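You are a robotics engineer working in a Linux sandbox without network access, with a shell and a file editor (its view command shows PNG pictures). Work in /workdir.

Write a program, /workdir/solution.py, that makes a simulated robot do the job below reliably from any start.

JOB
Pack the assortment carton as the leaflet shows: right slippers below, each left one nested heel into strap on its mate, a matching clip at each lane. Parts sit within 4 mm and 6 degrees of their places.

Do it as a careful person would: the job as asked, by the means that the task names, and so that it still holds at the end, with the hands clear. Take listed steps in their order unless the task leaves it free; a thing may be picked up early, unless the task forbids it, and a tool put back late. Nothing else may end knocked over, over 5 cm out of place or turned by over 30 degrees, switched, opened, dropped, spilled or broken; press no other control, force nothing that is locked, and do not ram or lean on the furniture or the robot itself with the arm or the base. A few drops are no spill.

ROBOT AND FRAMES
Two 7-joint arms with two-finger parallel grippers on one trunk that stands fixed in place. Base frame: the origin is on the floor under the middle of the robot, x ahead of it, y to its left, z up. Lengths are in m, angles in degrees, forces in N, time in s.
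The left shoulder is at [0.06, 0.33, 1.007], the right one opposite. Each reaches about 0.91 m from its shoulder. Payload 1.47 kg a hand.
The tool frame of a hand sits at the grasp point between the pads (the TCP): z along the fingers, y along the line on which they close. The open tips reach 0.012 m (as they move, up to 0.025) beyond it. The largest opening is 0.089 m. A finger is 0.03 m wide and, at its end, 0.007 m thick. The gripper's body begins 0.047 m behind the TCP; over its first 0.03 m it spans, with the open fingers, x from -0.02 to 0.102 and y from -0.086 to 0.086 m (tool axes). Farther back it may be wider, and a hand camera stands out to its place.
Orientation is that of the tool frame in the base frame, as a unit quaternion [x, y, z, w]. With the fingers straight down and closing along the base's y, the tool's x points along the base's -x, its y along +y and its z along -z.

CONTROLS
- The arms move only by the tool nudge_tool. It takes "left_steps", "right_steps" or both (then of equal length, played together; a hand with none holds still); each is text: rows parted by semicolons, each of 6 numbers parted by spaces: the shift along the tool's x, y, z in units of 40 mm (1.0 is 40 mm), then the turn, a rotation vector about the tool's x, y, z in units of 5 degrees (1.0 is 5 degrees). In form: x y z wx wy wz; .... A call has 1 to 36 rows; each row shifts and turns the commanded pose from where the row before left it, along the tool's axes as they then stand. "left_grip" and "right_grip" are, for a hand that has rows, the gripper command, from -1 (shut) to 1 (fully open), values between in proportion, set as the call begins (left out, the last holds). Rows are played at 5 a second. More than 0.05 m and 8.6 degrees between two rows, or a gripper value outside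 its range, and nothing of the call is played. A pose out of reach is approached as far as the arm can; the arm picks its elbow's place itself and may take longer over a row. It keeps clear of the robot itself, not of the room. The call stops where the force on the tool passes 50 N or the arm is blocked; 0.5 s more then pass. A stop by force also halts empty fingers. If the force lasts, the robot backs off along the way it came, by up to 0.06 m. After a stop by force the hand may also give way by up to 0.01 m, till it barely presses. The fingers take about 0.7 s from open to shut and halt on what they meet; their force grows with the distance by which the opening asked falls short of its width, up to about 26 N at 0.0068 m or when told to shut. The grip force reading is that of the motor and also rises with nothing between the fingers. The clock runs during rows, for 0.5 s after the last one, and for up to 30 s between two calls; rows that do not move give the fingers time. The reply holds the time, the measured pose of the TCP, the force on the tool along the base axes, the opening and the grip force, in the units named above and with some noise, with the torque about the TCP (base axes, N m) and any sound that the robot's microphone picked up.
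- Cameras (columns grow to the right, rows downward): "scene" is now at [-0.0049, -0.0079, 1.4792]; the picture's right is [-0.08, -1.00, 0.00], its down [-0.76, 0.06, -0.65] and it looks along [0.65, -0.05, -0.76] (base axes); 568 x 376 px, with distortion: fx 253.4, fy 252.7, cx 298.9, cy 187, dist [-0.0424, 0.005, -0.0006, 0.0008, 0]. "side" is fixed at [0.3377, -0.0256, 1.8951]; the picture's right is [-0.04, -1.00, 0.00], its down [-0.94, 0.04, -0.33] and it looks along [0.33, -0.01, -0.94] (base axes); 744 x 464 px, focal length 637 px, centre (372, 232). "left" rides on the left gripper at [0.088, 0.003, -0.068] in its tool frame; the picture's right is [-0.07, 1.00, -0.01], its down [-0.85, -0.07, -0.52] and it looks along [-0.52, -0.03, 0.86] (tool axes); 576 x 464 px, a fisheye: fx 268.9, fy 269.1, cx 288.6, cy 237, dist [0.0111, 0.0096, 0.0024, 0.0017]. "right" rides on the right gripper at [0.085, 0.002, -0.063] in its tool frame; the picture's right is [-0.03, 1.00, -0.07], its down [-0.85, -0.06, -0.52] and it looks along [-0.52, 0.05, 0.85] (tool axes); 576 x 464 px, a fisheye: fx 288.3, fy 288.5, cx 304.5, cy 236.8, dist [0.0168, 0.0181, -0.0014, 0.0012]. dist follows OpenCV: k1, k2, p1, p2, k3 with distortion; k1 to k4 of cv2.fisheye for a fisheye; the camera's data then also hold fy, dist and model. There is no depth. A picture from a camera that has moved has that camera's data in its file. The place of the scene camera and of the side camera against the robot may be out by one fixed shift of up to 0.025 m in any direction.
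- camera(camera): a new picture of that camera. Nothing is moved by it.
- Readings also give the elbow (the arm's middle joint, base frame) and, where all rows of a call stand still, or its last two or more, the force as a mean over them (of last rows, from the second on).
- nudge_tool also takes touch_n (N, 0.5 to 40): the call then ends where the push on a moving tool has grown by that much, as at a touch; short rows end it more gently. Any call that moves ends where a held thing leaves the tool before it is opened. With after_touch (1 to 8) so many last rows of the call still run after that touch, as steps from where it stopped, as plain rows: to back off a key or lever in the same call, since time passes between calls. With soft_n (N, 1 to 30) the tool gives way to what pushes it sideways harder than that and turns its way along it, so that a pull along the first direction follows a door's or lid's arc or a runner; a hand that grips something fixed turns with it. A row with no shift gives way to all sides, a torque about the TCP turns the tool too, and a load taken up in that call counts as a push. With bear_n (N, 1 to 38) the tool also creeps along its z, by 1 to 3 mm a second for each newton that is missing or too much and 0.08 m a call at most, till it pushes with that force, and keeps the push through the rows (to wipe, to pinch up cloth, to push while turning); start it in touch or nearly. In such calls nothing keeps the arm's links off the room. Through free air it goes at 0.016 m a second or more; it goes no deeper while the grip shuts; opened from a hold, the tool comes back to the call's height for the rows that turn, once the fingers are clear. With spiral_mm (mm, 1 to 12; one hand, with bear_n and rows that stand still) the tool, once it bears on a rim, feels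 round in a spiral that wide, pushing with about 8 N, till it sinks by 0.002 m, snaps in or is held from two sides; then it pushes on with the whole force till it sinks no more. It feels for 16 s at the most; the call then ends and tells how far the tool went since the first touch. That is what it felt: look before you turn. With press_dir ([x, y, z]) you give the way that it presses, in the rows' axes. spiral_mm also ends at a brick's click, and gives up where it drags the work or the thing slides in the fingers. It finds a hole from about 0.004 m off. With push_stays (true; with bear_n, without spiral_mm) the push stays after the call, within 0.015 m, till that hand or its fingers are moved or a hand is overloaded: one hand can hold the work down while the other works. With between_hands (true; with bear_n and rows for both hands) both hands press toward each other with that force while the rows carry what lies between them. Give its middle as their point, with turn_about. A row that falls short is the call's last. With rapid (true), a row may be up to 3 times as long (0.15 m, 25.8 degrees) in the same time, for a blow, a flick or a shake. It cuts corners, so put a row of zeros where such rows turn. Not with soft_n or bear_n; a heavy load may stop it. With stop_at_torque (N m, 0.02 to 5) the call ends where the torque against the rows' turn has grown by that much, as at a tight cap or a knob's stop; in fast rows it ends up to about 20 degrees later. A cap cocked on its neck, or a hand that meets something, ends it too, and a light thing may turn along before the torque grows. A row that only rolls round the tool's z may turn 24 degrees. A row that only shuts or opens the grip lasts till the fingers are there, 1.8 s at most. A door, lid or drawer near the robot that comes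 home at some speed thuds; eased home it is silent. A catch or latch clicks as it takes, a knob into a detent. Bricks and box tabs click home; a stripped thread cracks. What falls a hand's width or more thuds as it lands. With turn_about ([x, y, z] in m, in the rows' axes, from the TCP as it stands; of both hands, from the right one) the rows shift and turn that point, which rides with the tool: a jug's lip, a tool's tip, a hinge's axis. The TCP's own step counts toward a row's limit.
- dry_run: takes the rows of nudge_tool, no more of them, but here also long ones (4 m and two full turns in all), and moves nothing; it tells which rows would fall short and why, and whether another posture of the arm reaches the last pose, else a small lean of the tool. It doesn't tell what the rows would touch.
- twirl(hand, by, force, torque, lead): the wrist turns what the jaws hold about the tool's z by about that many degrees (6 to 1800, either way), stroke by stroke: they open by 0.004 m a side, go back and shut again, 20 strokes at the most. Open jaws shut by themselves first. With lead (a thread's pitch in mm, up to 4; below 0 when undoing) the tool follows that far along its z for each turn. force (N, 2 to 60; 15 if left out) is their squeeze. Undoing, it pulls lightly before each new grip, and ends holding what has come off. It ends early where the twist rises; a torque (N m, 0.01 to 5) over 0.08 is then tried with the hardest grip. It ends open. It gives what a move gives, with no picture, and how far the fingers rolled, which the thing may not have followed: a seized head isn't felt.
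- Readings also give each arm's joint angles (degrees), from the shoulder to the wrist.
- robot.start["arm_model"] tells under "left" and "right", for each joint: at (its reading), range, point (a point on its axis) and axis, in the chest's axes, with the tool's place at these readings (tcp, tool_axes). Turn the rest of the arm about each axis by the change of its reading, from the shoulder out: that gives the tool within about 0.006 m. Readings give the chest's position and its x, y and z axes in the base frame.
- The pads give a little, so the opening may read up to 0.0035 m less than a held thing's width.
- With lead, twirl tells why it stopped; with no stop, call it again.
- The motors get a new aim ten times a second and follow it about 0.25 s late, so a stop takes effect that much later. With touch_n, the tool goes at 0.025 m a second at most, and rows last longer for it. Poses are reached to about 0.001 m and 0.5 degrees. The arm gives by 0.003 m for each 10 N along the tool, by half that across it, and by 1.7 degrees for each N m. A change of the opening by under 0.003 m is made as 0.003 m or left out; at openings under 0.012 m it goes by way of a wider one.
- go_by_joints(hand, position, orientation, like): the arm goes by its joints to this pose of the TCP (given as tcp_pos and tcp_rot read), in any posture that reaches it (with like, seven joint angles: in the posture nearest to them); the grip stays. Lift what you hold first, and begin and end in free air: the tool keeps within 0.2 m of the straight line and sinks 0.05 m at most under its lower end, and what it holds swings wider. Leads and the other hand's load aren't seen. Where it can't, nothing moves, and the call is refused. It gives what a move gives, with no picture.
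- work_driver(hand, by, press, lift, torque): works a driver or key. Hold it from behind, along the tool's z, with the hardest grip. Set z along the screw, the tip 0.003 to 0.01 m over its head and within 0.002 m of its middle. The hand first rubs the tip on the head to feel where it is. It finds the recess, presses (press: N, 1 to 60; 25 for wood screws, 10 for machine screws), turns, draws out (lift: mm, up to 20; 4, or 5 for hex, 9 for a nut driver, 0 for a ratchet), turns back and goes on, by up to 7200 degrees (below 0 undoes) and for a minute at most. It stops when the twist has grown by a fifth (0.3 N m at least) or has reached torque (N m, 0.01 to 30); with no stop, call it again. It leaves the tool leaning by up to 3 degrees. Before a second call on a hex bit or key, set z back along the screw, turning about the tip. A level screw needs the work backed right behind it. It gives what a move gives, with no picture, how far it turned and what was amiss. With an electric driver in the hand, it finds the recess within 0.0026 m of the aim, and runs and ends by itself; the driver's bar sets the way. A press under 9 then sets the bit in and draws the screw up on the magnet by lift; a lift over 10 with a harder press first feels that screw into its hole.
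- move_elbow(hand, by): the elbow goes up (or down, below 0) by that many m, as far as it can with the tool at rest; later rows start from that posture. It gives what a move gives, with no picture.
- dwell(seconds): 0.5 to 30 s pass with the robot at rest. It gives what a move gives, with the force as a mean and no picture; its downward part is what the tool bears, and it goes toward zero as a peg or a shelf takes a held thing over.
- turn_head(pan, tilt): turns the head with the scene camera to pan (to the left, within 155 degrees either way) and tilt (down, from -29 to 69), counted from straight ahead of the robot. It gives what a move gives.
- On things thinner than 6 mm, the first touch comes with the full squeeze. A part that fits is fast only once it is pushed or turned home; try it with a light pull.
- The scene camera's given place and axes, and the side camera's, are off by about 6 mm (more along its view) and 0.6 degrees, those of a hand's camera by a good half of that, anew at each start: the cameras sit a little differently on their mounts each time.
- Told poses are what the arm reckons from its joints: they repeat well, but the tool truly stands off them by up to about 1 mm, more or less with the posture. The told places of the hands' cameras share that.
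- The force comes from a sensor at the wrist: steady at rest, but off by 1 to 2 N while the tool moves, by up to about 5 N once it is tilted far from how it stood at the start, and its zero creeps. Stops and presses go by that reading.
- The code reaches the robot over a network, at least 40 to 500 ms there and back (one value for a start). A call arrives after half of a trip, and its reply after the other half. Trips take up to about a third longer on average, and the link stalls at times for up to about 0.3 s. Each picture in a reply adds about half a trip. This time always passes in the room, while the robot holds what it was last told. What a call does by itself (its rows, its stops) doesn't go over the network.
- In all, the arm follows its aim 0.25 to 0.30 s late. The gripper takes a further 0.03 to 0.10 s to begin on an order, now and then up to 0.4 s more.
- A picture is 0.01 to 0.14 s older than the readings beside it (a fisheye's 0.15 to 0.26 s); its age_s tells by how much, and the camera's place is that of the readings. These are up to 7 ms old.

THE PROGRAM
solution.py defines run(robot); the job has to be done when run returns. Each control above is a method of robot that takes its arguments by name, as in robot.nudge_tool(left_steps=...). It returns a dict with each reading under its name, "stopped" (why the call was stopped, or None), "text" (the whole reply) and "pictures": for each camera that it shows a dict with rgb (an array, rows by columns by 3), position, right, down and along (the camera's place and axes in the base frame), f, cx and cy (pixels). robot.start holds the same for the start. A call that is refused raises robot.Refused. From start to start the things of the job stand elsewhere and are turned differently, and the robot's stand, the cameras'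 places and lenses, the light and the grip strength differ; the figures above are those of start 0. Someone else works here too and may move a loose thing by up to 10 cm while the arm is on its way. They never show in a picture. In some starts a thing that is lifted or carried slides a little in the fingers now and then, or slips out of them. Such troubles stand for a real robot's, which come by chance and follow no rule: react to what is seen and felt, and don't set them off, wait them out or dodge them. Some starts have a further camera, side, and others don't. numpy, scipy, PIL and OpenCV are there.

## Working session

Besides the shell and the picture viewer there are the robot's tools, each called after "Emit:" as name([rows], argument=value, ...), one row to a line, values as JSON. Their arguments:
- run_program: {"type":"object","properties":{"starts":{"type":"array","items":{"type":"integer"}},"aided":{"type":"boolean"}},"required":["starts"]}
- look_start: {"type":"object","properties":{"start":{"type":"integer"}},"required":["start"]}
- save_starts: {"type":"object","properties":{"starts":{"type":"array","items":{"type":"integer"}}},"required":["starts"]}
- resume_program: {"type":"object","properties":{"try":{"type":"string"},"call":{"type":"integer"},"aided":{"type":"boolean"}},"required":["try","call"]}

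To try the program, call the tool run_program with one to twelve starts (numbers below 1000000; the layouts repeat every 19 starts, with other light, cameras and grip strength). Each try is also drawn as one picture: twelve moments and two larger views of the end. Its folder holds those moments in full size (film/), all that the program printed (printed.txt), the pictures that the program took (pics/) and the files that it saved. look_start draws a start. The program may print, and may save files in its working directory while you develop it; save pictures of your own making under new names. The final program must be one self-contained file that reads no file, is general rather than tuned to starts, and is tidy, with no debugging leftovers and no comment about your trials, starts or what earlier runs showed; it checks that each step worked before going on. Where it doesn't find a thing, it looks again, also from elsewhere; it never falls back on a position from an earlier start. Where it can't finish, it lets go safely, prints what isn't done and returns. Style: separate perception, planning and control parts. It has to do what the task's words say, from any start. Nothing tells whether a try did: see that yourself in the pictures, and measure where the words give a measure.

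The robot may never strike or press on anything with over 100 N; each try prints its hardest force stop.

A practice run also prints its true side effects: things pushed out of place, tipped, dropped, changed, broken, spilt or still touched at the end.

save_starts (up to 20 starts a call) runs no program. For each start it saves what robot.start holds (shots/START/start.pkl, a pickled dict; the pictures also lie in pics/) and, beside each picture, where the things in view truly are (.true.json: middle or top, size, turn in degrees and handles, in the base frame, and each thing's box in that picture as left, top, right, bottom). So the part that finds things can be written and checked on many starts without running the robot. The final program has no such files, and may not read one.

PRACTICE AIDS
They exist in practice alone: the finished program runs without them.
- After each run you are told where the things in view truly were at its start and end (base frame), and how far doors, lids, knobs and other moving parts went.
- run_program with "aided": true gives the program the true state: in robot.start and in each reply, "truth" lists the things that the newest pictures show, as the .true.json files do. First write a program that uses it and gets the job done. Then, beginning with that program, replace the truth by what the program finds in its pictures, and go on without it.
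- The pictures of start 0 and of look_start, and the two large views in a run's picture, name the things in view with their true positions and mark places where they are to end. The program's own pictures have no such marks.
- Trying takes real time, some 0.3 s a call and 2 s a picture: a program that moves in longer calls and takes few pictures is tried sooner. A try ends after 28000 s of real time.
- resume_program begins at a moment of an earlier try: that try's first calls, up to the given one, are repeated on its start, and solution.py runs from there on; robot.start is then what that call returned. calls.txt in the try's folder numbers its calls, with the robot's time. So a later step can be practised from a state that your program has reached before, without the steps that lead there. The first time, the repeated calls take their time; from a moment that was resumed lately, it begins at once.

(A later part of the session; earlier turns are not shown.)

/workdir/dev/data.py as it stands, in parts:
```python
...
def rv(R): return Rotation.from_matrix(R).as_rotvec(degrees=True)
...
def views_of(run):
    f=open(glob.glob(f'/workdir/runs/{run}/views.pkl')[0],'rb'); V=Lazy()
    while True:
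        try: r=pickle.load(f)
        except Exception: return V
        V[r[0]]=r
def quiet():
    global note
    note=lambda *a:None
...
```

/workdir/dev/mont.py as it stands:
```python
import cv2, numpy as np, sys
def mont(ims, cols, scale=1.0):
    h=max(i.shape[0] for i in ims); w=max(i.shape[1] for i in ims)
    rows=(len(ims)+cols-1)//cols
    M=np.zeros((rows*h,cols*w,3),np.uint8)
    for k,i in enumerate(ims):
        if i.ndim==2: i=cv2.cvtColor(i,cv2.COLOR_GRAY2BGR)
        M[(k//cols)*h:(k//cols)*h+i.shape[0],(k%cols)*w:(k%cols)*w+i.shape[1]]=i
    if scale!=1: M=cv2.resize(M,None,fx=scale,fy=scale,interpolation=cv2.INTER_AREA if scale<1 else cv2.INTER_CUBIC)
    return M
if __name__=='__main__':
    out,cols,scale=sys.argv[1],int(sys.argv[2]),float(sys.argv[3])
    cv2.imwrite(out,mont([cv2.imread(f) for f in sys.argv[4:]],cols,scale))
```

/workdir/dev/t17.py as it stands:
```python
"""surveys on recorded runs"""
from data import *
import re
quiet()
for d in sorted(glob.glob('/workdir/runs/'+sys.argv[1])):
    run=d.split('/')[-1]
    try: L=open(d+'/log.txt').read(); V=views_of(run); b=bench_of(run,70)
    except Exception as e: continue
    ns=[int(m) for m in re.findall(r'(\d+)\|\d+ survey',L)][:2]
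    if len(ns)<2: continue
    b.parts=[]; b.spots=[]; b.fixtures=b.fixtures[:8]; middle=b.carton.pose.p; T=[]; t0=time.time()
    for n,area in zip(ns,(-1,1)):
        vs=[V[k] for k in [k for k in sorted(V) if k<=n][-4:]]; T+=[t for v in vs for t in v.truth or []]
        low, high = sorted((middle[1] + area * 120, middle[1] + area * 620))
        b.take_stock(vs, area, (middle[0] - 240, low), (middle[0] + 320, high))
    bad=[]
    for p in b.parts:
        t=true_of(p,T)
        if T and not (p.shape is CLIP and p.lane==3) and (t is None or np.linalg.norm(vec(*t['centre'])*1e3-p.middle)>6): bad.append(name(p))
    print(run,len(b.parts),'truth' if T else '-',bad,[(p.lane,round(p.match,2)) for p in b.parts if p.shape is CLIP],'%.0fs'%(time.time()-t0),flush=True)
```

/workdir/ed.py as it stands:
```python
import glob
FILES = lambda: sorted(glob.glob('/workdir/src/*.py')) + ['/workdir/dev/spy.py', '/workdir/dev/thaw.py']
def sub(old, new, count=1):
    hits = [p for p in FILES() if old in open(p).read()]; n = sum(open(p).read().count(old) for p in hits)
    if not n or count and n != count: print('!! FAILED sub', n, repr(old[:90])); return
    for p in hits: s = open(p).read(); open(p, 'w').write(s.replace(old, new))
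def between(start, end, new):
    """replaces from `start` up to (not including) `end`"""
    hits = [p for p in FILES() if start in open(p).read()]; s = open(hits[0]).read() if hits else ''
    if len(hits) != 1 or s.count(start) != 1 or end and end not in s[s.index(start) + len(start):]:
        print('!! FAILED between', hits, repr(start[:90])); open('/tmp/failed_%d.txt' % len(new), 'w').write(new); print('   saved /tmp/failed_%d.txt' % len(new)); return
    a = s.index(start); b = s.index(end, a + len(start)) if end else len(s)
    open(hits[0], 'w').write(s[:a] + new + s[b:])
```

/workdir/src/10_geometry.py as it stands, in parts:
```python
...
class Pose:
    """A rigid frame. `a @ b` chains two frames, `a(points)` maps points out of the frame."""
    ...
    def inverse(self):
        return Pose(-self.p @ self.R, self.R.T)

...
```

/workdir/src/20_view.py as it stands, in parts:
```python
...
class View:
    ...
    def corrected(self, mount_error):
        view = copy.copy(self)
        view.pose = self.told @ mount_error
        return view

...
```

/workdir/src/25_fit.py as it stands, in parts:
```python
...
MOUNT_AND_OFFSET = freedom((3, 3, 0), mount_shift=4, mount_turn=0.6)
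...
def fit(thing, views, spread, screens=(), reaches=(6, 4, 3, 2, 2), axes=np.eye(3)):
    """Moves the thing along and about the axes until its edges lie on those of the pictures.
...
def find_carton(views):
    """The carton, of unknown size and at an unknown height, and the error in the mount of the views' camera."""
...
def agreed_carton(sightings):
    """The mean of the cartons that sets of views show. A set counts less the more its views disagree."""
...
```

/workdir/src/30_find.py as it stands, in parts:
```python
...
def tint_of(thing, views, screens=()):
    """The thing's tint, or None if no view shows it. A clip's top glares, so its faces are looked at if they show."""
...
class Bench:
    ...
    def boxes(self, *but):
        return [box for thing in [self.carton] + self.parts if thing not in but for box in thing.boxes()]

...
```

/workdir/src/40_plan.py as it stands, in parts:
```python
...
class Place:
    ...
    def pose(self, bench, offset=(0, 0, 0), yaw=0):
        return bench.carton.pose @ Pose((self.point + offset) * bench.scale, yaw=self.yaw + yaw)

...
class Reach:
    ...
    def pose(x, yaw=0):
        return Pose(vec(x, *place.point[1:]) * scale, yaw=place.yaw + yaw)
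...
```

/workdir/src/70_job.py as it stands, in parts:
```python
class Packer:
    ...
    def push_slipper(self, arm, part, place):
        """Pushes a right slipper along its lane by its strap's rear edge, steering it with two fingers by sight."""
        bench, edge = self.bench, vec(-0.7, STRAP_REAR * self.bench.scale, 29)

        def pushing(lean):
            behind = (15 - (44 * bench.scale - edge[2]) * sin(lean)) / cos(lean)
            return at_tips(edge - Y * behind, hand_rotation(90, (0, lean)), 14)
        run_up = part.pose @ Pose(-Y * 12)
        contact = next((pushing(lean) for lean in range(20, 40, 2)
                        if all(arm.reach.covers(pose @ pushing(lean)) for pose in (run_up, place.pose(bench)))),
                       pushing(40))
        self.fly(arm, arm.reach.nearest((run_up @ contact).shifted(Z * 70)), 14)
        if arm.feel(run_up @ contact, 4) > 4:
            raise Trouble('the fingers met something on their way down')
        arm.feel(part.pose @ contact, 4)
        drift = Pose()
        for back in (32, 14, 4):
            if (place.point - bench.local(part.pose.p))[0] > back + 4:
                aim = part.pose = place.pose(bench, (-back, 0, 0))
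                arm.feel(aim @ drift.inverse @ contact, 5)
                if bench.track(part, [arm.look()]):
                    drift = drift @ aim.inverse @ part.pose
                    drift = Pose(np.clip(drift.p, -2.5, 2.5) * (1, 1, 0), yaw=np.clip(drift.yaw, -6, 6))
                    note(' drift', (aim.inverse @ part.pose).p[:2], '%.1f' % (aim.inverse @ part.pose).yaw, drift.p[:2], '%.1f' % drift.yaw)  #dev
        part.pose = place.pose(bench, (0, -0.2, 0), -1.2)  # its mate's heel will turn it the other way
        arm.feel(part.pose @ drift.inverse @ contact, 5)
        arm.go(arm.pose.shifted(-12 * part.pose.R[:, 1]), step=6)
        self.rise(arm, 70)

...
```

```bash
cd /workdir; python - <<'E'
import sys; sys.path.insert(0,'/workdir')
from ed import *
sub("place.pose(bench, (0, -0.4, 0), -1.2)","place.pose(bench, (0, -0.2, 0), -1.2)")
E
./build dev; cd dev; python t17.py '033_start14[0-3]'; python - <<'E'
from data import *
quiet()
V=views_of('033_start145'); ks=sorted(V); found=[]
for kk in (ks[:6],ks[6:12]):
    vs=[V[k].corrected(Pose()) for k in kk]; c,m=find_carton(vs); found.append((c,[v.corrected(m) for v in vs]))
c=agreed_carton(found); print(c.pose.p,c.pose.yaw,c.scale)
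for _,vs in found:
    k,w=fit(c,vs,MOUNT_AND_OFFSET,reaches=(3,2,2)); print(k.match,c.pose.p-k.pose.p,(w[0].told.inverse@w[0].pose).p,rv((w[0].told.inverse@w[0].pose).R),tint_of(k,w,k.boxes()))
E
```

```text
2369 solution.py
033_start140 17 truth [] [(3, np.float64(0.71)), (0, np.float64(0.7)), (1, np.float64(0.69)), (2, np.float64(0.63))] 22s
033_start141 17 truth [] [(0, np.float64(0.8)), (3, np.float64(0.79)), (1, np.float64(0.73)), (2, np.float64(0.69))] 21s
033_start142 17 truth [] [(0, np.float64(0.71)), (3, np.float64(0.67)), (1, np.float64(0.65)), (2, np.float64(0.61))] 22s
033_start143 17 truth [] [(2, np.float64(0.77)), (1, np.float64(0.75)), (0, np.float64(0.74)), (3, np.float64(0.72))] 21s
[701.1  40.5 742.9] 3.164942541828671 0.9930265638493181
0.9290543939956246 [-0.1  0.1  0. ] [-0.9 -0.6  5.6] [ 0.  -0.1  0.4] [ 0.2 -0.2]
0.581613286434809 [1.3 1.1 0. ] [ 1.1  3.9 -1. ] [0.6 0.1 0. ] [ 0.2 -0.3]
```

Emit:
run_program(starts=[145,140,146,147,148,149,150,151,152,153,154,157], aided=true)

```text
start 145: the program ran to its end; ended at 1460 s after 500 calls; force stops 0; side effects: none; picture: runs/034_start145/film.png
truly, at the start (base frame, m): slotted end piece middle [0.687, -0.179, 0.766], turned 5.0 degrees; slotted end piece middle [0.727, -0.216, 0.766], turned 1.0 degrees; card divider middle [0.633, 0.277, 0.776], turned -180.0 degrees; card divider middle [0.654, 0.251, 0.776], turned -180.0 degrees; card divider middle [0.654, 0.225, 0.776], turned -180.0 degrees; small pink right-foot slipper middle [0.59, -0.376, 0.766], turned -179.0 degrees; small pink left-foot slipper middle [0.542, 0.436, 0.766], turned -149.0 degrees; pink size clip middle [0.892, -0.185, 0.756], turned -2.0 degrees; small green right-foot slipper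 middle [0.891, -0.332, 0.766], turned 6.0 degrees; small green left-foot slipper middle [0.834, 0.454, 0.766], turned -165.0 degrees; green size clip middle [0.622, -0.28, 0.756], turned -5.0 degrees; small blue right-foot slipper middle [0.675, -0.378, 0.766], turned -171.0 degrees; small blue left-foot slipper middle [0.774, -0.369, 0.766], turned 3.0 degrees; blue size clip middle [0.731, -0.273, 0.756], turned -25.0 degrees; small white right-foot slipper middle [0.641, 0.41, 0.766], turned 178.0 degrees; small white left-foot slipper middle [0.747, 0.416, 0.766], turned -180.0 degrees
truly, at the end (base frame, m): slotted end piece middle [0.574, 0.034, 0.77], turned 94.0 degrees; slotted end piece middle [0.754, 0.045, 0.77], turned -87.0 degrees; card divider middle [0.633, 0.277, 0.776], turned -180.0 degrees; card divider middle [0.654, 0.251, 0.776], turned -180.0 degrees; card divider middle [0.654, 0.225, 0.776], turned -180.0 degrees; small pink right-foot slipper middle [0.59, -0.376, 0.766], turned -179.0 degrees; small pink left-foot slipper middle [0.542, 0.436, 0.766], turned -149.0 degrees; pink size clip middle [0.892, -0.185, 0.756], turned -2.0 degrees; small green right-foot slipper middle [0.891, -0.332, 0.766], turned 6.0 degrees; small green left-foot slipper middle [0.834, 0.454, 0.766], turned -165.0 degrees; green size clip middle [0.622, -0.28, 0.756], turned -5.0 degrees; small blue right-foot slipper middle [0.675, -0.378, 0.766], turned -171.0 degrees; small blue left-foot slipper middle [0.774, -0.369, 0.766], turned 3.0 degrees; blue size clip middle [0.731, -0.273, 0.756], turned -25.0 degrees; small white right-foot slipper middle [0.641, 0.41, 0.766], turned 178.0 degrees; small white left-foot slipper middle [0.747, 0.416, 0.766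], turned -180.0 degrees
Stopped: the far end piece could not be brought into its place.
Not in place: far end piece, right divider, middle divider, left divider, right slipper of lane 1, right slipper of lane 2, right slipper of lane 3, right slipper of lane 4, left slipper of lane 1, left slipper of lane 2, left slipper of lane 3, left slipper of lane 4, clip of lane 1, clip of lane 2, clip of lane 3, clip of lane 4.

start 140: the program ran to its end; ended at 1262 s after 568 calls; force stops 0; side effects: none; picture: runs/034_start140/film.png
truly, at the start (base frame, m): slotted end piece middle [0.684, -0.249, 0.759], turned -9.0 degrees; slotted end piece middle [0.649, -0.288, 0.759], turned -6.0 degrees; card divider middle [0.713, 0.207, 0.769], turned 170.0 degrees; card divider middle [0.708, 0.18, 0.769], turned 170.0 degrees; card divider middle [0.704, 0.153, 0.769], turned 170.0 degrees; small pink right-foot slipper middle [0.855, -0.492, 0.759], turned -176.0 degrees; small pink left-foot slipper middle [0.525, -0.489, 0.759], turned 162.0 degrees; pink size clip middle [0.711, -0.377, 0.748], turned 20.0 degrees; small green right-foot slipper middle [0.557, 0.354, 0.759], turned 179.0 degrees; small green left-foot slipper middle [0.722, -0.48, 0.759], turned -6.0 degrees; green size clip middle [0.847, -0.315, 0.748], turned -131.0 degrees; small blue right-foot slipper middle [0.906, 0.341, 0.759], turned -174.0 degrees; small blue left-foot slipper middle [0.763, 0.349, 0.759], turned -24.0 degrees; blue size clip middle [0.516, -0.351, 0.748], turned 165.0 degrees; small white right-foot slipper middle [0.637, -0.463, 0.759], turned -9.0 degrees; small white left-foot slipper middle [0.667, 0.34, 0.759], turned -5.0 degrees
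truly, at the end (base frame, m): slotted end piece middle [0.816, -0.063, 0.763], turned -93.0 degrees; slotted end piece middle [0.552, -0.047, 0.763], turned 87.0 degrees; card divider middle [0.689, 0.02, 0.768], turned 177.0 degrees; card divider middle [0.684, -0.055, 0.768], turned 177.0 degrees; card divider middle [0.679, -0.13, 0.768], turned 177.0 degrees; small pink right-foot slipper middle [0.724, 0.055, 0.763], turned -92.0 degrees; small pink left-foot slipper middle [0.659, 0.059, 0.78], turned 87.0 degrees; pink size clip middle [0.548, 0.066, 0.802], turned 87.0 degrees; small green right-foot slipper middle [0.717, -0.019, 0.763], turned -91.0 degrees; small green left-foot slipper middle [0.655, -0.015, 0.78], turned 86.0 degrees; green size clip middle [0.544, -0.009, 0.802], turned -93.0 degrees; small blue right-foot slipper middle [0.717, -0.094, 0.763], turned -91.0 degrees; small blue left-foot slipper middle [0.65, -0.091, 0.78], turned 86.0 degrees; blue size clip middle [0.539, -0.085, 0.802], turned -93.0 degrees; small white right-foot slipper middle [0.71, -0.17, 0.763], turned -93.0 degrees; small white left-foot slipper middle [0.645, -0.165, 0.78], turned 85.0 degrees
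The carton is packed.

start 146: the program ran to its end; ended at 1546 s after 712 calls; force stops 0; side effects: none; picture: runs/034_start146/film.png
truly, at the start (base frame, m): slotted end piece middle [0.652, -0.333, 0.758], turned -6.0 degrees; slotted end piece middle [0.604, -0.391, 0.758], turned -10.0 degrees; card divider middle [0.736, 0.124, 0.769], turned 174.0 degrees; card divider middle [0.733, 0.096, 0.769], turned 174.0 degrees; card divider middle [0.73, 0.069, 0.769], turned 174.0 degrees; small pink right-foot slipper middle [0.613, 0.289, 0.758], turned -1.0 degrees; small pink left-foot slipper middle [0.483, -0.551, 0.758], turned 160.0 degrees; pink size clip middle [0.717, -0.488, 0.747], turned 2.0 degrees; small green right-foot slipper middle [0.577, -0.567, 0.758], turned 6.0 degrees; small green left-foot slipper middle [0.655, -0.588, 0.758], turned 1.0 degrees; green size clip middle [0.522, -0.415, 0.747], turned -20.0 degrees; small blue right-foot slipper middle [0.91, 0.262, 0.758], turned 153.0 degrees; small blue left-foot slipper middle [0.784, 0.228, 0.758], turned -12.0 degrees; blue size clip middle [0.766, -0.473, 0.747], turned -6.0 degrees; small white right-foot slipper middle [0.896, -0.485, 0.758], turned -32.0 degrees; small white left-foot slipper middle [0.701, 0.244, 0.758], turned 3.0 degrees
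truly, at the end (base frame, m): slotted end piece middle [0.809, -0.165, 0.762], turned -99.0 degrees; slotted end piece middle [0.543, -0.123, 0.762], turned 81.0 degrees; card divider middle [0.688, -0.068, 0.768], turned 171.0 degrees; card divider middle [0.676, -0.143, 0.768], turned 171.0 degrees; card divider middle [0.665, -0.219, 0.768], turned 171.0 degrees; small pink right-foot slipper middle [0.727, -0.036, 0.762], turned -96.0 degrees; small pink left-foot slipper middle [0.663, -0.025, 0.779], turned 81.0 degrees; pink size clip middle [0.551, -0.007, 0.801], turned 81.0 degrees; small green right-foot slipper middle [0.715, -0.112, 0.762], turned -99.0 degrees; small green left-foot slipper middle [0.649, -0.101, 0.779], turned 79.0 degrees; green size clip middle [0.539, -0.083, 0.801], turned 81.0 degrees; small blue right-foot slipper middle [0.704, -0.188, 0.762], turned -98.0 degrees; small blue left-foot slipper middle [0.639, -0.177, 0.779], turned 81.0 degrees; blue size clip middle [0.527, -0.16, 0.801], turned 81.0 degrees; small white right-foot slipper middle [0.691, -0.263, 0.762], turned -99.0 degrees; small white left-foot slipper middle [0.626, -0.253, 0.779], turned 82.0 degrees
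The carton is packed.

start 147: the program ran to its end; ended at 1581 s after 723 calls; force stops 0; side effects: none; picture: runs/034_start147/film.png
truly, at the start (base frame, m): slotted end piece middle [0.676, -0.231, 0.769], turned -6.0 degrees; slotted end piece middle [0.656, -0.273, 0.769], turned -6.0 degrees; card divider middle [0.661, 0.24, 0.779], turned 167.0 degrees; card divider middle [0.655, 0.214, 0.779], turned 167.0 degrees; card divider middle [0.658, 0.167, 0.775], turned 171.0 degrees; small pink right-foot slipper middle [0.57, 0.393, 0.769], turned -25.0 degrees; small pink left-foot slipper middle [0.616, -0.437, 0.769], turned 167.0 degrees; pink size clip middle [0.801, -0.317, 0.758], turned 10.0 degrees; small green right-foot slipper middle [0.857, -0.429, 0.769], turned -18.0 degrees; small green left-foot slipper middle [0.724, -0.421, 0.769], turned 166.0 degrees; green size clip middle [0.566, -0.363, 0.758], turned 0.0 degrees; small blue right-foot slipper middle [0.661, 0.353, 0.769], turned 169.0 degrees; small blue left-foot slipper middle [0.527, -0.475, 0.769], turned 2.0 degrees; blue size clip middle [0.691, -0.322, 0.758], turned 16.0 degrees; small white right-foot slipper middle [0.905, 0.334, 0.769], turned 139.0 degrees; small white left-foot slipper middle [0.753, 0.335, 0.769], turned 9.0 degrees
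truly, at the end (base frame, m): slotted end piece middle [0.82, -0.033, 0.773], turned -92.0 degrees; slotted end piece middle [0.558, -0.024, 0.773], turned 88.0 degrees; card divider middle [0.692, 0.045, 0.778], turned 178.0 degrees; card divider middle [0.688, -0.029, 0.778], turned 178.0 degrees; card divider middle [0.687, -0.103, 0.778], turned 178.0 degrees; small pink right-foot slipper middle [0.725, 0.081, 0.773], turned -89.0 degrees; small pink left-foot slipper middle [0.66, 0.083, 0.79], turned 87.0 degrees; pink size clip middle [0.553, 0.087, 0.811], turned 88.0 degrees; small green right-foot slipper middle [0.724, 0.006, 0.773], turned -90.0 degrees; small green left-foot slipper middle [0.658, 0.009, 0.79], turned 86.0 degrees; green size clip middle [0.55, 0.012, 0.811], turned 88.0 degrees; small blue right-foot slipper middle [0.721, -0.068, 0.773], turned -91.0 degrees; small blue left-foot slipper middle [0.657, -0.065, 0.79], turned 87.0 degrees; blue size clip middle [0.547, -0.062, 0.811], turned 88.0 degrees; small white right-foot slipper middle [0.718, -0.14, 0.773], turned -89.0 degrees; small white left-foot slipper middle [0.654, -0.14, 0.79], turned 88.0 degrees
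The carton is packed.

start 148: the program ran to its end; ended at 1324 s after 589 calls; force stops 0; side effects: none; picture: runs/034_start148/film.png
truly, at the start (base frame, m): slotted end piece middle [0.675, -0.281, 0.768], turned -12.0 degrees; slotted end piece middle [0.692, -0.319, 0.768], turned -11.0 degrees; card divider middle [0.697, 0.184, 0.779], turned 172.0 degrees; card divider middle [0.693, 0.157, 0.779], turned 172.0 degrees; card divider middle [0.668, 0.114, 0.774], turned 170.0 degrees; small pink right-foot slipper middle [0.68, 0.311, 0.768], turned 178.0 degrees; small pink left-foot slipper middle [0.725, -0.505, 0.768], turned -10.0 degrees; pink size clip middle [0.65, -0.346, 0.757], turned 8.0 degrees; small green right-foot slipper middle [0.6, 0.303, 0.768], turned 2.0 degrees; small green left-foot slipper middle [0.768, 0.314, 0.768], turned -178.0 degrees; green size clip middle [0.691, -0.366, 0.757], turned 23.0 degrees; small blue right-foot slipper middle [0.629, -0.454, 0.768], turned -17.0 degrees; small blue left-foot slipper middle [0.532, -0.463, 0.768], turned 2.0 degrees; blue size clip middle [0.587, -0.366, 0.757], turned 175.0 degrees; small white right-foot slipper middle [0.873, -0.497, 0.768], turned 19.0 degrees; small white left-foot slipper middle [0.89, 0.31, 0.768], turned -25.0 degrees
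truly, at the end (base frame, m): slotted end piece middle [0.834, -0.086, 0.772], turned -94.0 degrees; slotted end piece middle [0.564, -0.068, 0.772], turned 86.0 degrees; card divider middle [0.705, -0.001, 0.778], turned 176.0 degrees; card divider middle [0.699, -0.078, 0.778], turned 176.0 degrees; card divider middle [0.695, -0.154, 0.778], turned 176.0 degrees; small pink right-foot slipper middle [0.741, 0.034, 0.772], turned -89.0 degrees; small pink left-foot slipper middle [0.672, 0.039, 0.79], turned 83.0 degrees; pink size clip middle [0.562, 0.048, 0.812], turned 86.0 degrees; small green right-foot slipper middle [0.734, -0.041, 0.772], turned -92.0 degrees; small green left-foot slipper middle [0.668, -0.036, 0.79], turned 86.0 degrees; green size clip middle [0.557, -0.029, 0.812], turned 86.0 degrees; small blue right-foot slipper middle [0.729, -0.117, 0.772], turned -94.0 degrees; small blue left-foot slipper middle [0.664, -0.113, 0.79], turned 85.0 degrees; blue size clip middle [0.552, -0.107, 0.812], turned -94.0 degrees; small white right-foot slipper middle [0.724, -0.194, 0.772], turned -94.0 degrees; small white left-foot slipper middle [0.657, -0.187, 0.79], turned 85.0 degrees
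The carton is packed.

start 149: the program ran to its end; ended at 1218 s after 565 calls; force stops 0; side effects: none; picture: runs/034_start149/film.png
truly, at the start (base frame, m): slotted end piece middle [0.692, -0.284, 0.766], turned -10.0 degrees; slotted end piece middle [0.664, -0.318, 0.766], turned -9.0 degrees; card divider middle [0.688, 0.154, 0.777], turned 169.0 degrees; card divider middle [0.682, 0.127, 0.777], turned 169.0 degrees; card divider middle [0.677, 0.1, 0.777], turned 169.0 degrees; small pink right-foot slipper middle [0.603, 0.343, 0.766], turned 12.0 degrees; small pink left-foot slipper middle [0.513, -0.52, 0.766], turned 172.0 degrees; pink size clip middle [0.691, -0.383, 0.756], turned 41.0 degrees; small green right-foot slipper middle [0.883, -0.495, 0.766], turned -11.0 degrees; small green left-foot slipper middle [0.687, 0.291, 0.766], turned -7.0 degrees; green size clip middle [0.869, -0.36, 0.756], turned -139.0 degrees; small blue right-foot slipper middle [0.9, 0.263, 0.766], turned 179.0 degrees; small blue left-foot slipper middle [0.684, -0.537, 0.766], turned 171.0 degrees; blue size clip middle [0.763, -0.375, 0.756], turned -172.0 degrees; small white right-foot slipper middle [0.618, -0.467, 0.766], turned -10.0 degrees; small white left-foot slipper middle [0.797, 0.28, 0.766], turned -163.0 degrees
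truly, at the end (base frame, m): slotted end piece middle [0.824, -0.106, 0.77], turned -96.0 degrees; slotted end piece middle [0.559, -0.079, 0.77], turned 84.0 degrees; card divider middle [0.7, -0.017, 0.776], turned 174.0 degrees; card divider middle [0.692, -0.093, 0.776], turned 174.0 degrees; card divider middle [0.685, -0.167, 0.776], turned 174.0 degrees; small pink right-foot slipper middle [0.735, 0.017, 0.77], turned -93.0 degrees; small pink left-foot slipper middle [0.671, 0.024, 0.788], turned 83.0 degrees; pink size clip middle [0.561, 0.036, 0.809], turned 84.0 degrees; small green right-foot slipper middle [0.73, -0.059, 0.77], turned -94.0 degrees; small green left-foot slipper middle [0.662, -0.051, 0.788], turned 82.0 degrees; green size clip middle [0.554, -0.039, 0.809], turned -96.0 degrees; small blue right-foot slipper middle [0.721, -0.133, 0.77], turned -94.0 degrees; small blue left-foot slipper middle [0.655, -0.127, 0.788], turned 84.0 degrees; blue size clip middle [0.546, -0.116, 0.809], turned -96.0 degrees; small white right-foot slipper middle [0.713, -0.208, 0.77], turned -96.0 degrees; small white left-foot slipper middle [0.646, -0.202, 0.788], turned 83.0 degrees
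The carton is packed.

start 150: the program ran to its end; ended at 1300 s after 620 calls; force stops 0; side effects: none; picture: runs/034_start150/film.png
truly, at the start (base frame, m): slotted end piece middle [0.683, -0.298, 0.758], turned -5.0 degrees; slotted end piece middle [0.682, -0.341, 0.758], turned -2.0 degrees; card divider middle [0.711, 0.133, 0.768], turned 167.0 degrees; card divider middle [0.705, 0.108, 0.768], turned 167.0 degrees; card divider middle [0.699, 0.082, 0.768], turned 167.0 degrees; small pink right-foot slipper middle [0.625, -0.524, 0.758], turned 162.0 degrees; small pink left-foot slipper middle [0.842, 0.273, 0.758], turned 6.0 degrees; pink size clip middle [0.573, -0.397, 0.747], turned 175.0 degrees; small green right-foot slipper middle [0.93, 0.251, 0.758], turned 14.0 degrees; small green left-foot slipper middle [0.524, -0.501, 0.758], turned 7.0 degrees; green size clip middle [0.676, -0.407, 0.747], turned 159.0 degrees; small blue right-foot slipper middle [0.608, 0.266, 0.758], turned -5.0 degrees; small blue left-foot slipper middle [0.714, -0.555, 0.758], turned -178.0 degrees; blue size clip middle [0.631, -0.383, 0.747], turned 171.0 degrees; small white right-foot slipper middle [0.886, -0.467, 0.758], turned -27.0 degrees; small white left-foot slipper middle [0.729, 0.257, 0.758], turned 14.0 degrees
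truly, at the end (base frame, m): slotted end piece middle [0.837, -0.126, 0.762], turned -98.0 degrees; slotted end piece middle [0.584, -0.092, 0.762], turned 82.0 degrees; card divider middle [0.721, -0.037, 0.767], turned 172.0 degrees; card divider middle [0.711, -0.109, 0.767], turned 172.0 degrees; card divider middle [0.702, -0.18, 0.767], turned 172.0 degrees; small pink right-foot slipper middle [0.756, -0.003, 0.762], turned -98.0 degrees; small pink left-foot slipper middle [0.695, 0.004, 0.779], turned 83.0 degrees; pink size clip middle [0.589, 0.018, 0.799], turned -98.0 degrees; small green right-foot slipper middle [0.748, -0.078, 0.762], turned -97.0 degrees; small green left-foot slipper middle [0.684, -0.069, 0.779], turned 80.0 degrees; green size clip middle [0.58, -0.054, 0.799], turned -98.0 degrees; small blue right-foot slipper middle [0.737, -0.15, 0.762], turned -97.0 degrees; small blue left-foot slipper middle [0.673, -0.139, 0.779], turned 82.0 degrees; blue size clip middle [0.57, -0.126, 0.799], turned -98.0 degrees; small white right-foot slipper middle [0.726, -0.221, 0.762], turned -97.0 degrees; small white left-foot slipper middle [0.666, -0.212, 0.779], turned 82.0 degrees
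The carton is packed.

start 151: the program ran to its end; ended at 1383 s after 639 calls; force stops 0; side effects: none; picture: runs/034_start151/film.png
truly, at the start (base frame, m): slotted end piece middle [0.721, -0.26, 0.758], turned -2.0 degrees; slotted end piece middle [0.647, -0.308, 0.758], turned -6.0 degrees; card divider middle [0.72, 0.181, 0.769], turned 169.0 degrees; card divider middle [0.715, 0.155, 0.769], turned 169.0 degrees; card divider middle [0.71, 0.129, 0.769], turned 169.0 degrees; small pink right-foot slipper middle [0.705, -0.496, 0.758], turned -176.0 degrees; small pink left-foot slipper middle [0.621, -0.444, 0.758], turned 174.0 degrees; pink size clip middle [0.534, -0.227, 0.748], turned -179.0 degrees; small green right-foot slipper middle [0.579, 0.302, 0.758], turned 9.0 degrees; small green left-foot slipper middle [0.786, 0.289, 0.758], turned 155.0 degrees; green size clip middle [0.73, -0.366, 0.748], turned -9.0 degrees; small blue right-foot slipper middle [0.52, -0.498, 0.758], turned 10.0 degrees; small blue left-foot slipper middle [0.667, 0.304, 0.758], turned 168.0 degrees; blue size clip middle [0.562, -0.337, 0.748], turned 158.0 degrees; small white right-foot slipper middle [0.917, -0.412, 0.758], turned -46.0 degrees; small white left-foot slipper middle [0.92, 0.292, 0.758], turned -6.0 degrees
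truly, at the end (base frame, m): slotted end piece middle [0.815, -0.081, 0.762], turned -95.0 degrees; slotted end piece middle [0.557, -0.057, 0.762], turned 85.0 degrees; card divider middle [0.694, 0.004, 0.768], turned 175.0 degrees; card divider middle [0.686, -0.069, 0.768], turned 175.0 degrees; card divider middle [0.678, -0.142, 0.768], turned 175.0 degrees; small pink right-foot slipper middle [0.728, 0.038, 0.762], turned -93.0 degrees; small pink left-foot slipper middle [0.665, 0.044, 0.779], turned 85.0 degrees; pink size clip middle [0.558, 0.055, 0.8], turned 84.0 degrees; small green right-foot slipper middle [0.722, -0.034, 0.762], turned -92.0 degrees; small green left-foot slipper middle [0.657, -0.029, 0.779], turned 84.0 degrees; green size clip middle [0.551, -0.018, 0.8], turned 85.0 degrees; small blue right-foot slipper middle [0.714, -0.108, 0.762], turned -93.0 degrees; small blue left-foot slipper middle [0.65, -0.103, 0.779], turned 84.0 degrees; blue size clip middle [0.544, -0.093, 0.8], turned -95.0 degrees; small white right-foot slipper middle [0.708, -0.183, 0.762], turned -94.0 degrees; small white left-foot slipper middle [0.642, -0.176, 0.779], turned 82.0 degrees
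The carton is packed.

start 152: the program ran to its end; ended at 1253 s after 582 calls; force stops 0; side effects: none; picture: runs/034_start152/film.png
truly, at the start (base frame, m): slotted end piece middle [0.682, -0.245, 0.759], turned -1.0 degrees; slotted end piece middle [0.679, -0.291, 0.759], turned 3.0 degrees; card divider middle [0.717, 0.208, 0.77], turned 170.0 degrees; card divider middle [0.712, 0.182, 0.77], turned 170.0 degrees; card divider middle [0.707, 0.156, 0.77], turned 170.0 degrees; small pink right-foot slipper middle [0.841, 0.352, 0.759], turned 7.0 degrees; small pink left-foot slipper middle [0.743, 0.322, 0.759], turned 169.0 degrees; pink size clip middle [0.712, -0.343, 0.749], turned 15.0 degrees; small green right-foot slipper middle [0.831, -0.468, 0.759], turned 14.0 degrees; small green left-foot slipper middle [0.665, 0.34, 0.759], turned -1.0 degrees; green size clip middle [0.519, -0.34, 0.749], turned -4.0 degrees; small blue right-foot slipper middle [0.723, -0.505, 0.759], turned 178.0 degrees; small blue left-foot slipper middle [0.567, 0.353, 0.759], turned -17.0 degrees; blue size clip middle [0.767, -0.336, 0.749], turned 2.0 degrees; small white right-foot slipper middle [0.633, -0.444, 0.759], turned -12.0 degrees; small white left-foot slipper middle [0.538, -0.449, 0.759], turned -23.0 degrees
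truly, at the end (base frame, m): slotted end piece middle [0.818, -0.051, 0.763], turned -91.0 degrees; slotted end piece middle [0.559, -0.045, 0.763], turned 89.0 degrees; card divider middle [0.691, 0.026, 0.769], turned 179.0 degrees; card divider middle [0.688, -0.048, 0.769], turned 179.0 degrees; card divider middle [0.687, -0.121, 0.769], turned 179.0 degrees; small pink right-foot slipper middle [0.724, 0.061, 0.763], turned -90.0 degrees; small pink left-foot slipper middle [0.66, 0.064, 0.78], turned 89.0 degrees; pink size clip middle [0.552, 0.066, 0.801], turned 89.0 degrees; small green right-foot slipper middle [0.722, -0.012, 0.763], turned -90.0 degrees; small green left-foot slipper middle [0.659, -0.01, 0.78], turned 89.0 degrees; green size clip middle [0.551, -0.009, 0.801], turned 89.0 degrees; small blue right-foot slipper middle [0.72, -0.085, 0.763], turned -91.0 degrees; small blue left-foot slipper middle [0.655, -0.084, 0.78], turned 87.0 degrees; blue size clip middle [0.549, -0.081, 0.801], turned 89.0 degrees; small white right-foot slipper middle [0.717, -0.159, 0.763], turned -90.0 degrees; small white left-foot slipper middle [0.656, -0.157, 0.78], turned 89.0 degrees
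The carton is packed.

start 153: the program ran to its end; ended at 1312 s after 598 calls; force stops 0; side effects: none; picture: runs/034_start153/film.png
truly, at the start (base frame, m): slotted end piece middle [0.679, -0.256, 0.758], turned -7.0 degrees; slotted end piece middle [0.637, -0.324, 0.758], turned -14.0 degrees; card divider middle [0.747, 0.161, 0.769], turned 173.0 degrees; card divider middle [0.744, 0.135, 0.769], turned 173.0 degrees; card divider middle [0.741, 0.109, 0.769], turned 173.0 degrees; small pink right-foot slipper middle [0.795, -0.506, 0.758], turned 138.0 degrees; small pink left-foot slipper middle [0.773, 0.315, 0.758], turned 174.0 degrees; pink size clip middle [0.616, -0.371, 0.748], turned 175.0 degrees; small green right-foot slipper middle [0.873, 0.26, 0.758], turned -45.0 degrees; small green left-foot slipper middle [0.682, -0.48, 0.758], turned 8.0 degrees; green size clip middle [0.679, -0.375, 0.748], turned 143.0 degrees; small blue right-foot slipper middle [0.693, 0.35, 0.758], turned 6.0 degrees; small blue left-foot slipper middle [0.603, -0.472, 0.758], turned -178.0 degrees; blue size clip middle [0.871, -0.282, 0.748], turned 20.0 degrees; small white right-foot slipper middle [0.592, 0.278, 0.758], turned 175.0 degrees; small white left-foot slipper middle [0.521, -0.452, 0.758], turned 6.0 degrees
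truly, at the end (base frame, m): slotted end piece middle [0.812, -0.082, 0.762], turned -95.0 degrees; slotted end piece middle [0.559, -0.059, 0.762], turned 85.0 degrees; card divider middle [0.692, 0.002, 0.768], turned 175.0 degrees; card divider middle [0.685, -0.07, 0.768], turned 175.0 degrees; card divider middle [0.68, -0.142, 0.768], turned 175.0 degrees; small pink right-foot slipper middle [0.726, 0.036, 0.762], turned -95.0 degrees; small pink left-foot slipper middle [0.665, 0.041, 0.779], turned 86.0 degrees; pink size clip middle [0.56, 0.051, 0.799], turned -95.0 degrees; small green right-foot slipper middle [0.721, -0.038, 0.762], turned -93.0 degrees; small green left-foot slipper middle [0.658, -0.031, 0.779], turned 84.0 degrees; green size clip middle [0.553, -0.022, 0.799], turned -95.0 degrees; small blue right-foot slipper middle [0.713, -0.11, 0.762], turned -95.0 degrees; small blue left-foot slipper middle [0.652, -0.101, 0.779], turned 83.0 degrees; blue size clip middle [0.547, -0.094, 0.799], turned 85.0 degrees; small white right-foot slipper middle [0.706, -0.181, 0.762], turned -94.0 degrees; small white left-foot slipper middle [0.647, -0.176, 0.779], turned 86.0 degrees
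The carton is packed.

start 154: the program ran to its end; ended at 1324 s after 608 calls; force stops 0; side effects: none; picture: runs/034_start154/film.png
truly, at the start (base frame, m): slotted end piece middle [0.664, -0.294, 0.763], turned -6.0 degrees; slotted end piece middle [0.669, -0.353, 0.763], turned -6.0 degrees; card divider middle [0.734, 0.141, 0.774], turned 172.0 degrees; card divider middle [0.73, 0.114, 0.774], turned 172.0 degrees; card divider middle [0.711, 0.069, 0.769], turned 175.0 degrees; small pink right-foot slipper middle [0.507, -0.512, 0.763], turned -17.0 degrees; small pink left-foot slipper middle [0.774, 0.267, 0.763], turned -178.0 degrees; pink size clip middle [0.769, -0.398, 0.752], turned 11.0 degrees; small green right-foot slipper middle [0.706, -0.503, 0.763], turned 173.0 degrees; small green left-foot slipper middle [0.585, 0.276, 0.763], turned -14.0 degrees; green size clip middle [0.567, -0.396, 0.752], turned -20.0 degrees; small blue right-foot slipper middle [0.599, -0.505, 0.763], turned -179.0 degrees; small blue left-foot slipper middle [0.684, 0.285, 0.763], turned 171.0 degrees; blue size clip middle [0.619, -0.402, 0.752], turned -174.0 degrees; small white right-foot slipper middle [0.925, -0.391, 0.763], turned -33.0 degrees; small white left-foot slipper middle [0.88, 0.245, 0.763], turned 13.0 degrees
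truly, at the end (base frame, m): slotted end piece middle [0.827, -0.125, 0.767], turned -96.0 degrees; slotted end piece middle [0.562, -0.098, 0.767], turned 84.0 degrees; card divider middle [0.702, -0.036, 0.773], turned 174.0 degrees; card divider middle [0.694, -0.111, 0.773], turned 174.0 degrees; card divider middle [0.687, -0.186, 0.773], turned 174.0 degrees; small pink right-foot slipper middle [0.737, -0.001, 0.767], turned -95.0 degrees; small pink left-foot slipper middle [0.672, 0.005, 0.785], turned 83.0 degrees; pink size clip middle [0.564, 0.017, 0.806], turned 84.0 degrees; small green right-foot slipper middle [0.732, -0.078, 0.767], turned -94.0 degrees; small green left-foot slipper middle [0.665, -0.072, 0.785], turned 83.0 degrees; green size clip middle [0.556, -0.059, 0.806], turned 84.0 degrees; small blue right-foot slipper middle [0.723, -0.154, 0.767], turned -96.0 degrees; small blue left-foot slipper middle [0.658, -0.146, 0.785], turned 84.0 degrees; blue size clip middle [0.548, -0.135, 0.806], turned -96.0 degrees; small white right-foot slipper middle [0.714, -0.229, 0.767], turned -96.0 degrees; small white left-foot slipper middle [0.651, -0.219, 0.785], turned 81.0 degrees
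The carton is packed.

start 157: the program ran to its end; ended at 1516 s after 672 calls; force stops 0; side effects: none; picture: runs/034_start157/film.png
truly, at the start (base frame, m): slotted end piece middle [0.753, -0.174, 0.757], turned 1.0 degrees; slotted end piece middle [0.699, -0.217, 0.757], turned 2.0 degrees; card divider middle [0.639, 0.241, 0.767], turned -175.0 degrees; card divider middle [0.642, 0.214, 0.767], turned -175.0 degrees; card divider middle [0.644, 0.187, 0.767], turned -175.0 degrees; small pink right-foot slipper middle [0.614, 0.391, 0.757], turned -180.0 degrees; small pink left-foot slipper middle [0.701, 0.407, 0.757], turned 172.0 degrees; pink size clip middle [0.715, -0.276, 0.746], turned 33.0 degrees; small green right-foot slipper middle [0.67, -0.429, 0.757], turned -176.0 degrees; small green left-foot slipper middle [0.849, 0.398, 0.757], turned 39.0 degrees; green size clip middle [0.642, -0.296, 0.746], turned 22.0 degrees; small blue right-foot slipper middle [0.894, -0.392, 0.757], turned -10.0 degrees; small blue left-foot slipper middle [0.525, 0.384, 0.757], turned 11.0 degrees; blue size clip middle [0.576, -0.307, 0.746], turned 154.0 degrees; small white right-foot slipper middle [0.566, -0.402, 0.757], turned 8.0 degrees; small white left-foot slipper middle [0.783, -0.391, 0.757], turned -172.0 degrees
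truly, at the end (base frame, m): slotted end piece middle [0.813, 0.011, 0.761], turned -87.0 degrees; slotted end piece middle [0.554, -0.002, 0.761], turned 93.0 degrees; card divider middle [0.681, 0.079, 0.766], turned -177.0 degrees; card divider middle [0.684, 0.004, 0.766], turned -177.0 degrees; card divider middle [0.687, -0.069, 0.766], turned -177.0 degrees; small pink right-foot slipper middle [0.709, 0.116, 0.761], turned -86.0 degrees; small pink left-foot slipper middle [0.647, 0.113, 0.778], turned 93.0 degrees; pink size clip middle [0.539, 0.109, 0.799], turned 93.0 degrees; small green right-foot slipper middle [0.713, 0.043, 0.761], turned -85.0 degrees; small green left-foot slipper middle [0.651, 0.041, 0.778], turned 93.0 degrees; green size clip middle [0.542, 0.035, 0.799], turned 93.0 degrees; small blue right-foot slipper middle [0.717, -0.031, 0.761], turned -86.0 degrees; small blue left-foot slipper middle [0.654, -0.033, 0.778], turned 93.0 degrees; blue size clip middle [0.546, -0.039, 0.799], turned -87.0 degrees; small white right-foot slipper middle [0.719, -0.104, 0.761], turned -87.0 degrees; small white left-foot slipper middle [0.656, -0.107, 0.778], turned 92.0 degrees
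The carton is packed.
```

```bash
cd /workdir; ./sm 034; (cd dev; python finals.py '034*'); ./seg 034_start145 56 260 150 | grep -v "unwound" | cut -c1-130 | tail -n +9 | head -70
```

```text
# 140 568|1262 OK 0.83 real 1363s slides 3 |  
# 145 500|1460 FAIL 135.99 real 1626s slides 2 | 95 FEP part is not where it s++++++++ | BAD piece d77.0 a0.1; divider d263.5 a2.9; divider d192.0 a2.9 (16)
# 146 712|1546 OK 0.62 real 1707s slides 4 | 185 R1 fingers did not find p 
# 147 723|1581 OK 0.68 real 1799s slides 3 | 100 NEP part slipped out of fi 
# 148 589|1324 OK 0.97 real 1520s slides 0 | 246 R3 fingers met on their w; 507 C1 MISS 
# 149 565|1218 OK 0.56 real 1393s slides 0 | 170 LD MISS; 216 R2 fingers did not find p; 520 C2 MISS 
# 150 620|1300 OK 0.74 real 1457s slides 3 | 423 L2 fingers did not find p 
# 151 639|1383 OK 0.57 real 1566s slides 3 | 321 R4 part is not where it s 
# 152 582|1252 OK 0.54 real 1382s slides 5 | 282 R3 fingers did not find p; 403 RD MISS 
# 153 598|1312 OK 0.57 real 1487s slides 4 | 538 C1 MISS 
# 154 608|1324 OK 0.72 real 1503s slides 4 | 434 L3 fingers met on their w; 498 L4 MISS 
# 157 672|1516 OK 0.46 real 1639s slides 4 | 163 LD part is not where it s 
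right 44 mean [ 0.4 -0.3 -0.   1.4  1.3  0. ] sd [1.1 0.9 0.  0.6 1.1 0. ] min [-2.  -2.  -0.   0.4 -0.1  0. ] max [2.9 2.4 0.  3.  4.9 0. ]
  worst d [[2.9, 0.5, 3.0, 1402.0], [-0.9, 2.4, 2.5, 1500.0], [1.9, -1.2, 2.3, 1471.0], [-0.6, -2.0, 2.1, 1543.0]] yaw [[4.9, 1480.0], [3.1, 1511.0], [3.0, 1460.0], [3.0, 1470.0], [3.0, 1473.0]]
left 44 mean [-0.4  0.2  0.   1.4 -0.7  0. ] sd [1.1 0.9 0.4 0.7 1.1 0.2] min [-2.7 -1.8 -0.7  0.5 -3.1  0. ] max [1.7 3.2 0.5 3.7 1.1 1. ]
  worst d [[-1.9, 3.2, 3.7, 1483.0], [-2.5, 1.1, 2.8, 1502.0], [-2.7, 0.2, 2.7, 1513.0], [-2.4, -1.2, 2.7, 1480.0]] yaw [[-3.1, 1480.0], [-3.1, 1543.0], [-2.9, 1513.0], [-2.1, 1501.0], [-2.1, 1491.0]]
clip 33 mean [-0.4  0.2 -0.2  1.  -0.   0. ] sd [0.5 0.8 0.2 0.4 0.2 0. ] min [-1.7 -1.3 -0.6  0.3 -0.9  0. ] max [0.6 1.9 0.1 1.9 0.2 0. ]
  worst d [[0.1, 1.9, 1.9, 1511.0], [-1.7, 0.3, 1.8, 1500.0], [0.0, 1.6, 1.6, 1530.0], [0.6, 1.4, 1.5, 1510.0]] yaw [[-0.9, 1510.0], [0.2, 1400.0], [0.2, 1402.0], [0.2, 1401.0], [-0.1, 1501.0]]
56|112 == far end piece
56|112 carry right put_end_piece lean 0 w15 gcost 0 cost 34 [-40 0 4] -65 t0
59|131 track piece 0.91 [-0.6 0 -0 ] t0 T[-0.1 1.2 -0.2] y1.0 t0
62|139 grip w14.9/28 [13 46 0 80 -0 54 10] twist -9 slack 80
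65|144 load piece w14.9/28 assumed T[-0.8 -0.6 0.2] y0.6 t0 own t0
68|152 felt [0.2 -0 -0.5] [0 0.3 0.1] 1 False
77|169 track piece 0.79 [-0.3 0.1 -0 ] t0 T[-0.8 0.1 0.1] y0.5 t0
77|169 at [-169 0.3 -0 ] -0.5
77|169 == far end piece
84|190 felt [0.4 82.9 -39 ] [-0.1 0.1 0.2] 2 True
89|202 felt [-0 -0.6 -9.8] [-0.3 0.1 0.3] 1 True
95|212 track piece 0.07 [-1.4 0.1 -0 ] t0 T[-0.8 -91.5 0 ] y-0.7 t0
95|212 TROUBLE the part is not where it should be
95|212 == far end piece
101|227 cands piece
0.78 [-0 -0 23] t0 T[-1.2 0.5 3.8] y0.4 t0
0.61 [-5 -1 21] t11 T[2.4 -4.2 6.7] y-179.4 t0
0.49 [10 2 19] t27 T[1 -5.4 11.3] y0.7 t0
109|258 cands piece
0.61 [3 2 24] t7 T[1.4 -2.3 3.3] y0.6 t0
0.54 [3 -0 25] t7 T[1.2 2.3 2 ] y-179.4 t0
0.48 [11 -0 24] t154 T[-1.3 8 -7.8] y0.8 t0
109|258 confirm piece 0.65 [3 0 25] [-0 0.1 1 ] y-88 T[-0.5 -2.3 2.6] y0.6 t0 True
109|258 == far end piece
113|288 felt [1.2 0.7 -0.9] [-0 -0 0] 1 False
117|292 felt [0.8 49.8 -24.1] [0 -0.2 -0 ] 3 True
121|300 felt [0.2 -2.5 -3.4] [0.2 -0.1 -0 ] 1 False
123|303 felt [0.2 -7.3 -45.3] [0.7 -0 -0.1] 1 True
129|312 track piece 0.09 [0.5 -0.8 -0 ] t0 T[-3.8 -52.9 -0 ] y0.4 t0
129|312 TROUBLE the part is not where it should be
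129|312 == far end piece
135|328 cands piece
0.71 [39 1 23] t0 T[-2.5 -0.2 3.7] y0.4 t0
0.65 [39 1 25] t1 T[2.1 0.3 1.9] y-179.6 t0
0.45 [-40 226 23] t0 T[89.9 -215.1 3.8] y-86.6 t0
143|360 cands piece
0.62 [42 1 25] t7 T[-2.5 -3.4 2 ] y0.4 t0
0.57 [42 1 26] t7 T[2.2 3.4 1.3] y-179.6 t0
0.37 [23 2 48] t74 T[-1.1 -16 -20.8] y0.4 t0
143|360 confirm piece 0.68 [42 1 26] [-0 0.1 1 ] y-87 T[-2.2 -3.4 1.3] y0.4 t0 True
143|360 == far end piece
146|388 felt [-0.3 0.3 -1.3] [-0.1 0.2 -0.1] 1 False
149|392 felt [0.2 26.8 -13 ] [-0.1 0.2 -0.2] 1 True
154|401 felt [0.5 -3.1 -1.7] [0.2 0.3 0.1] 1 False
160|411 track piece 0.22 [4.4 0.6 0 ] t0 T[-7.6 9.6 -15 ] y1.0 t90
160|411 TROUBLE the part is not where it should be
160|411 == far end piece
166|426 cands piece
0.51 [104 0 11] t91 T[-2.7 0.9 0.6] y0.9 t90
0.43 [105 22 17] t101 T[19.1 -4.5 2.9] y0.8 t90
0.32 [-100 -48 30] t150X T[-49.9 -182.3 -86.2] y-0.0 t90
174|459 cands piece
0.62 [104 9 11] t91 T[5.7 1 0.4] y0.8 t90
0.47 [104 70 11] t91X T[66.3 1.2 0.4] y0.9 t90
0.25 [270 -211 23] t0X T[131.1 225 -0.2] y-132.4 t0
174|459 confirm piece 0.61 [104 7 12] [-0 1 -0] y-88 T[4.1 0.1 0.4] y0.8 t90 True
174|459 == far end piece
174|459 carry left rake lean 20 w0 gcost 30 cost 82 [35 11 12] -91 t90
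176|484 track piece 0.80 [5.1 -0 0.1] t90 T[-1.1 0.1 0.3] y0.8 t90
179|492 felt [5 0.1 -13.2] [-0.3 0.1 0 ] 1 True
181|499 == far end piece
187|514 cands piece
0.73 [-151 20 23] t0 T[-18.7 -228.5 -11.2] y179.5 t90
0.55 [82 22 12] t94 T[18.9 0.1 1.6] y0.7 t90
0.54 [81 2 11] t93 T[-1.4 0.4 1.4] y0.7 t90
195|547 cands piece
0.87 [-155 14 28] t0 T[-13.4 -232.2 -16.2] y179.4 t90
0.56 [80 -0 10] t91 T[-3.5 1.9 0.6] y0.7 t90
0.55 [81 21 12] t94 T[17.4 0.1 1.1] y0.7 t90
195|547 confirm piece 0.54 [80 3 12] [-0 -1 0] y-88 T[-0.6 -0.1 -0.6] y0.7 t90 True
```

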